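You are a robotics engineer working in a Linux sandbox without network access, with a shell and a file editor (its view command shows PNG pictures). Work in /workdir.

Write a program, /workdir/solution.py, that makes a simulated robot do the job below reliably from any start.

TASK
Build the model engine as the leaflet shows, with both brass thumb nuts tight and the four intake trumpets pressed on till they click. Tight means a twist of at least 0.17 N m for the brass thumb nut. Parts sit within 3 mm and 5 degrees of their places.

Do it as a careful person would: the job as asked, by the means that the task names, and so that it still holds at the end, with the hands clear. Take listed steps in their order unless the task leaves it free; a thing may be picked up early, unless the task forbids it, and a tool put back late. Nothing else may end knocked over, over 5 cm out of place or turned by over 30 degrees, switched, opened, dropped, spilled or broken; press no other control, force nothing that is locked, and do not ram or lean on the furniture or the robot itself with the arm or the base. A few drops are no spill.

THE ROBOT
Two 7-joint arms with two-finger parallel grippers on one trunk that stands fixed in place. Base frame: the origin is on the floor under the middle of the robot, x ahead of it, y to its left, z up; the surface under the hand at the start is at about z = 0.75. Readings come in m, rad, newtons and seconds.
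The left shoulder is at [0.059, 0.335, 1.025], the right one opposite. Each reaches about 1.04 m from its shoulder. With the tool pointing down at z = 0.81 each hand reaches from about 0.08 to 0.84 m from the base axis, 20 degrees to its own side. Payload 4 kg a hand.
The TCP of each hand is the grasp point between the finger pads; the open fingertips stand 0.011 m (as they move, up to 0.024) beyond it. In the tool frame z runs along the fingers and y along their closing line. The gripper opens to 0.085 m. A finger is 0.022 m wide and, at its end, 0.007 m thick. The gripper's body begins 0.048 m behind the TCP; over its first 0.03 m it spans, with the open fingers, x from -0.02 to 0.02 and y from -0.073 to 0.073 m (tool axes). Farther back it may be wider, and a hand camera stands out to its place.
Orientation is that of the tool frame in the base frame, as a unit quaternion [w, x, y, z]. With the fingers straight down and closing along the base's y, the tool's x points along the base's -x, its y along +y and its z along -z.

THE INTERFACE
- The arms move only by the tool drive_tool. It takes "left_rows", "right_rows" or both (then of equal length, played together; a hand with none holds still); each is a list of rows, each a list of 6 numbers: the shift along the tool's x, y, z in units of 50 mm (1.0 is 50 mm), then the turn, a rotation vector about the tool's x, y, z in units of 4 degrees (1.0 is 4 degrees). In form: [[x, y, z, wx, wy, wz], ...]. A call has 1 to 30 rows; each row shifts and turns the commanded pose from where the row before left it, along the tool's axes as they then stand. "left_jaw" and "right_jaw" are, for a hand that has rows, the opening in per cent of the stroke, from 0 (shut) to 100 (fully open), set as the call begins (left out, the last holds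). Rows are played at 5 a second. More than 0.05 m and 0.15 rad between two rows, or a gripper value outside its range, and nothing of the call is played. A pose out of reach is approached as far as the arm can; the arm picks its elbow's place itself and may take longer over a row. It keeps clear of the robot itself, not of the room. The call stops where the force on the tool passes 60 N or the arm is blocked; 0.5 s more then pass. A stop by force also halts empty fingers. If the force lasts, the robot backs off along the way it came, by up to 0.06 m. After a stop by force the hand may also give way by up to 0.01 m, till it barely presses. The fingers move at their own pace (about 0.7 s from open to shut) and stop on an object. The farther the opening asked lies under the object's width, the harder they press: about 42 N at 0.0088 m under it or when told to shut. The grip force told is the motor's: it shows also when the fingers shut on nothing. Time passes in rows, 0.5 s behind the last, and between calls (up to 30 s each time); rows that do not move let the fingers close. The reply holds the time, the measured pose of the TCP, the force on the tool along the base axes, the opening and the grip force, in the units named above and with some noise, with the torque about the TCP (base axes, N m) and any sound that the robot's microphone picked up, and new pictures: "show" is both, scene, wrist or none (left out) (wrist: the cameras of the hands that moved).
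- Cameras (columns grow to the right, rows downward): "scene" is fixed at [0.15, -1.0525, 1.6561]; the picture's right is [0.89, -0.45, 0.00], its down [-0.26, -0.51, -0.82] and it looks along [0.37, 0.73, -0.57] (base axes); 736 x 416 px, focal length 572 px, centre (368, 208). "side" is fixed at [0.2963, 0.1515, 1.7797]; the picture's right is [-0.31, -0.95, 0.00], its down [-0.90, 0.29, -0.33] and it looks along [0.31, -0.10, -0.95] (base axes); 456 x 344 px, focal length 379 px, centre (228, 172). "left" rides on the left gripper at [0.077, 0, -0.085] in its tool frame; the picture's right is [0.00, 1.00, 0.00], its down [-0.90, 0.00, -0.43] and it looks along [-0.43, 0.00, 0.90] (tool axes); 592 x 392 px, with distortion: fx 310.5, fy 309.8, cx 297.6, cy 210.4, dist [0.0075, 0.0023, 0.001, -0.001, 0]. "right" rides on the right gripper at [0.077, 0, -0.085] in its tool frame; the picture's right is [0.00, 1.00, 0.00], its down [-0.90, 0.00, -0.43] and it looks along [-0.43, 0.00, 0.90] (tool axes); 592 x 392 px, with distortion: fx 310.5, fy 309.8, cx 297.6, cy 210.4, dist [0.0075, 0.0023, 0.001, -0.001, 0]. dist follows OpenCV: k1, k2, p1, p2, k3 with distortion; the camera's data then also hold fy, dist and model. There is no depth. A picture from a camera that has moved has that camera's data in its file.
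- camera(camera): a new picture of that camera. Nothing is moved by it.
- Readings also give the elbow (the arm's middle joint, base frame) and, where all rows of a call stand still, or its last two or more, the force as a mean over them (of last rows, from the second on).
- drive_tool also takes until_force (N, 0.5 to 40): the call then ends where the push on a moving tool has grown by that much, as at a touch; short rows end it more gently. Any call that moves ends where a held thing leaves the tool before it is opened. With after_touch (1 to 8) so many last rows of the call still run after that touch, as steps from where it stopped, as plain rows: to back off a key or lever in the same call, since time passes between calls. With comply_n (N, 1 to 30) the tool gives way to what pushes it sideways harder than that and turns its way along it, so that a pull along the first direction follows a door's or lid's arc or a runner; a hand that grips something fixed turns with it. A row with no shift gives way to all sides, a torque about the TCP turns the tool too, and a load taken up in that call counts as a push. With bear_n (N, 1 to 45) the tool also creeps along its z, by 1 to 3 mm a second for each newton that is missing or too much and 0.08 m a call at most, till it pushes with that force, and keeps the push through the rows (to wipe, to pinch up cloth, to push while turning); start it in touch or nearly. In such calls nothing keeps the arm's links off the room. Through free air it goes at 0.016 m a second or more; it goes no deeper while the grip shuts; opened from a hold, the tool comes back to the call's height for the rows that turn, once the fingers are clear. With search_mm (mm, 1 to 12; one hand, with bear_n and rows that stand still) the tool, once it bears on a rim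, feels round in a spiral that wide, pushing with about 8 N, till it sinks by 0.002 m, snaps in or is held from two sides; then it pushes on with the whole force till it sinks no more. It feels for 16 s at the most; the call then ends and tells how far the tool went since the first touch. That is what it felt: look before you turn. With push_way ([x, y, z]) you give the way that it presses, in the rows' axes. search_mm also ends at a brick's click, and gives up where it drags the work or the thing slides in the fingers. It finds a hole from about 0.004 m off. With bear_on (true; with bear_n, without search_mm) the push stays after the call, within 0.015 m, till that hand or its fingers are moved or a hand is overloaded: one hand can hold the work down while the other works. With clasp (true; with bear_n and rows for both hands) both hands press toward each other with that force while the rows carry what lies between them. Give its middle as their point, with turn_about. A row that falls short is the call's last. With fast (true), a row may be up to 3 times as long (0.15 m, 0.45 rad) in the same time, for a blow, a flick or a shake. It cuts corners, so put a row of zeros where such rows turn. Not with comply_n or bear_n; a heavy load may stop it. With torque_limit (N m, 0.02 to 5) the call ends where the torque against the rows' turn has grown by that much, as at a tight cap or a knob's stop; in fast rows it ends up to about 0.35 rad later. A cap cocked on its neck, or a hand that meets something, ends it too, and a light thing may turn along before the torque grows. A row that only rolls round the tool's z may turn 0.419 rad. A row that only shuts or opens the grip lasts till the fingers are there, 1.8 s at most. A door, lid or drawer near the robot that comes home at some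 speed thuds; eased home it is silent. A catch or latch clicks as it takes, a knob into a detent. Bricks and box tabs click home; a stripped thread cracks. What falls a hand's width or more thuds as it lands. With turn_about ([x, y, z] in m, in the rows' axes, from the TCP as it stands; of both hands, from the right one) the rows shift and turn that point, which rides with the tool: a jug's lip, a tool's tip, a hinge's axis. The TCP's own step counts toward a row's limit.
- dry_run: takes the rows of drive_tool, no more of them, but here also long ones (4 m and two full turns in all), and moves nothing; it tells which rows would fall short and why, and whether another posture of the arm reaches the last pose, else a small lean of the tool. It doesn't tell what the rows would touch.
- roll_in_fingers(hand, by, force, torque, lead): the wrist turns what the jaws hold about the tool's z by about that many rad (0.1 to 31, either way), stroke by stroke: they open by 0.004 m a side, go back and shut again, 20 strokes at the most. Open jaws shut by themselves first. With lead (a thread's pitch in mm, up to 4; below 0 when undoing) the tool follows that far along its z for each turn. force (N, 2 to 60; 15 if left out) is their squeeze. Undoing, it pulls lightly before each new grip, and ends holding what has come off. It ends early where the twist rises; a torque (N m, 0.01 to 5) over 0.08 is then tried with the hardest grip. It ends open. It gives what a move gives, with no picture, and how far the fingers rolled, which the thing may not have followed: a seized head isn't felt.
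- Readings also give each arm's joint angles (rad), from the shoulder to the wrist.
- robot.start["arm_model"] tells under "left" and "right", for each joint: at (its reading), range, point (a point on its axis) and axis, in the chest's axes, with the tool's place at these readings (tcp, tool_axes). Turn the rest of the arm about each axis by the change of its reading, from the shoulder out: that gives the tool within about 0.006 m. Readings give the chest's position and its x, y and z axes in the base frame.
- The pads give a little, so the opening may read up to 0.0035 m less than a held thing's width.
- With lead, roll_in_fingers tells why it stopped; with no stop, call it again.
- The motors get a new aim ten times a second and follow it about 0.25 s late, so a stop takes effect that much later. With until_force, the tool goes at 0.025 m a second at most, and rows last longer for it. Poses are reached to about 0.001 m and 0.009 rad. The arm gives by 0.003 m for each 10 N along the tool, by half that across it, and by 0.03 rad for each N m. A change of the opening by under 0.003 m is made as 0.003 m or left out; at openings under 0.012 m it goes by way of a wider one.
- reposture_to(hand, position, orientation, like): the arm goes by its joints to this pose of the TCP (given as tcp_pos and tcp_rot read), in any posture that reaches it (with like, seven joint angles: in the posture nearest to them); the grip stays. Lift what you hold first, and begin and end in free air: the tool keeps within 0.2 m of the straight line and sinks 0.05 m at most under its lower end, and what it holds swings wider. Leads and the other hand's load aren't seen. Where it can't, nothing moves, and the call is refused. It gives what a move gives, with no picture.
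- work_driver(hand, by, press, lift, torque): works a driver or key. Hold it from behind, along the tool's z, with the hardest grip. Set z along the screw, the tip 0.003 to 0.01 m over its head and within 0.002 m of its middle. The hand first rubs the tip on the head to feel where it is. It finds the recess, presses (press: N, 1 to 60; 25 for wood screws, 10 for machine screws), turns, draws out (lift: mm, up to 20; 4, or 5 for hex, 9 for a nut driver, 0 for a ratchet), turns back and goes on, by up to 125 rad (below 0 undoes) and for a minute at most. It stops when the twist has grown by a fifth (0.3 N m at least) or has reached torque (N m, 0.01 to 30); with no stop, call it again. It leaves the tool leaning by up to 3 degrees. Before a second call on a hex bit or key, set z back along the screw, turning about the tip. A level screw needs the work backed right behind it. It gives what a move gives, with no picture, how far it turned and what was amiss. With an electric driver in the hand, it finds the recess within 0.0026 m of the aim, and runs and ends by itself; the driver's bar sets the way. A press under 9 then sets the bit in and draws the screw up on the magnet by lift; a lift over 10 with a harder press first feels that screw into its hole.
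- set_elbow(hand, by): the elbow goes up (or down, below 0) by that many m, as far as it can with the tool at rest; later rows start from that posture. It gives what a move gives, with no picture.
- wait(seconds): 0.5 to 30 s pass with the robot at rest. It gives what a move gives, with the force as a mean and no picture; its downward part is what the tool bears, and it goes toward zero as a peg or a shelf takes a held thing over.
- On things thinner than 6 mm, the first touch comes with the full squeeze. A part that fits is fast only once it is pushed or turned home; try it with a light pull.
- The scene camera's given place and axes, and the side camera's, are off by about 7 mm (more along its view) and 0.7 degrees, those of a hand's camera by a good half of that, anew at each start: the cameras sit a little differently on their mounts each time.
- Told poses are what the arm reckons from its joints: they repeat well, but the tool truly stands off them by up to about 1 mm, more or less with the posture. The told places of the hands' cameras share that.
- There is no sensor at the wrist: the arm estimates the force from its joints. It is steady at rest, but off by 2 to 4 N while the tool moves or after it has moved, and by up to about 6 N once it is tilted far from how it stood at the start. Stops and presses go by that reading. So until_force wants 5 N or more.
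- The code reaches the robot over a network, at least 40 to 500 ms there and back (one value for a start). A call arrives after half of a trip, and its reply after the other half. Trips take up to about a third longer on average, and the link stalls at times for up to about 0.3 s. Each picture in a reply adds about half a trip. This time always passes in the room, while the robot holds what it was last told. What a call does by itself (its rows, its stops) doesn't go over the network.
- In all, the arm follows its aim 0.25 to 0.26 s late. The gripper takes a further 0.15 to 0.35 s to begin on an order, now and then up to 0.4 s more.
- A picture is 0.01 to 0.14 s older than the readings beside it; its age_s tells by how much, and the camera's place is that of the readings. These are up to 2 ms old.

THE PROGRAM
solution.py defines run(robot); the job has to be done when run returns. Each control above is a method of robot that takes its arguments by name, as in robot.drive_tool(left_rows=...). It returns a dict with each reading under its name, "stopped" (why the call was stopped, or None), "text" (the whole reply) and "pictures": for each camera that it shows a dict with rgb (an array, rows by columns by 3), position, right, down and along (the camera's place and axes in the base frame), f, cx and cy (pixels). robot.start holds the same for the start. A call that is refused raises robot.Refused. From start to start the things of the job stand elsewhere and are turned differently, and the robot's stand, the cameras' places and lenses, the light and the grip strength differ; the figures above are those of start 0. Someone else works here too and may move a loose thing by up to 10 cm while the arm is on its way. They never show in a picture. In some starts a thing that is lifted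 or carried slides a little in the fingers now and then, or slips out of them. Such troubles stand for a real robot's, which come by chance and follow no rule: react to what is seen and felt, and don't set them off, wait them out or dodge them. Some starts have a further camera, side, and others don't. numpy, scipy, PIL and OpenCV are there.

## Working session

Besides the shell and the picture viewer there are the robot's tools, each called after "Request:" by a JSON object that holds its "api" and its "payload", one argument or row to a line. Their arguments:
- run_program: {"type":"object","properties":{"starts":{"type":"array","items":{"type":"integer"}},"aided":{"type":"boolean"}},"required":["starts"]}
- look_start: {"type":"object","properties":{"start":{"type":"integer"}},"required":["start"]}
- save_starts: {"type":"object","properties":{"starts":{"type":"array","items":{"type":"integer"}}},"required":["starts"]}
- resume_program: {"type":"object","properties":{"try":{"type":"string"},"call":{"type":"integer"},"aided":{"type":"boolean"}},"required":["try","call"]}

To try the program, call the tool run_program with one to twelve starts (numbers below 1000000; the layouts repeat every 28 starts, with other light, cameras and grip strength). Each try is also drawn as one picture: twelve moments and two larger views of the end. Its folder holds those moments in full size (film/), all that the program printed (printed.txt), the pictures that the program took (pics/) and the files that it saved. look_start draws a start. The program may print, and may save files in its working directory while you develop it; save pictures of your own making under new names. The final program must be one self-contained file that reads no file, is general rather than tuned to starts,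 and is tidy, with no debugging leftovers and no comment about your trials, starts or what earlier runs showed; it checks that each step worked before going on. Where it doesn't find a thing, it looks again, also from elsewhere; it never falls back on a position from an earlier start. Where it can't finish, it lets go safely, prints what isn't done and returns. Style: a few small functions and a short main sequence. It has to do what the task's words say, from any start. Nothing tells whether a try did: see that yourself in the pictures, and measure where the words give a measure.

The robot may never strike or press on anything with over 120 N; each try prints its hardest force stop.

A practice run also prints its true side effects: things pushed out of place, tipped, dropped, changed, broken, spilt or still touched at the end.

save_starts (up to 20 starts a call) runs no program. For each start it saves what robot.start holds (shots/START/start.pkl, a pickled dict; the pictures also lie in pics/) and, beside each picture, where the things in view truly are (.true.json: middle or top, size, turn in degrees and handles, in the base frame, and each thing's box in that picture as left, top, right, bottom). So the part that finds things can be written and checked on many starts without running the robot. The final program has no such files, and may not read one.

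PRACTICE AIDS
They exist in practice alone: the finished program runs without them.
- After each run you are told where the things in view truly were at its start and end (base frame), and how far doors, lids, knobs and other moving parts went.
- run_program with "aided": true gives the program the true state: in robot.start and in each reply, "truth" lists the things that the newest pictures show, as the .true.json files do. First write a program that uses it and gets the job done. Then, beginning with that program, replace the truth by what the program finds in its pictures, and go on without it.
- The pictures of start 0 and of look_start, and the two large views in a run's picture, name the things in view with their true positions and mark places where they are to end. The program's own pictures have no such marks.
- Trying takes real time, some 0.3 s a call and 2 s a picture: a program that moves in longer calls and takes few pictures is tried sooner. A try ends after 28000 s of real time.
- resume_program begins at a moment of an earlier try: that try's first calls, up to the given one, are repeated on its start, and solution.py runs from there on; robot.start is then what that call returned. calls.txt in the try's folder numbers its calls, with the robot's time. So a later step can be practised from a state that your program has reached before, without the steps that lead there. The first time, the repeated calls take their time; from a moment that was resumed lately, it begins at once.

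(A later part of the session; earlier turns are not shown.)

View /workdir/runs/046_start485850/film.png

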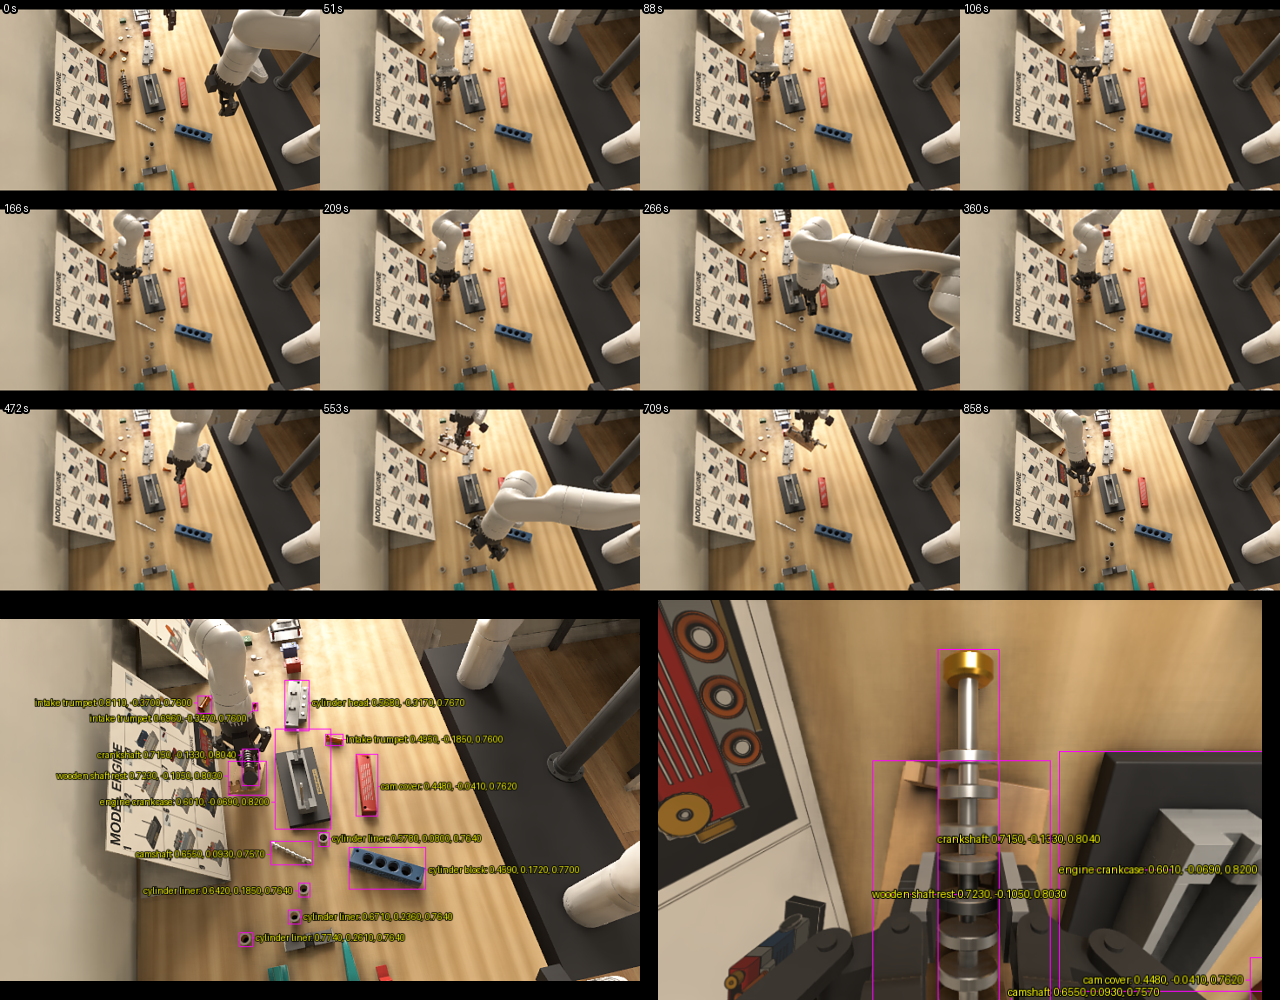

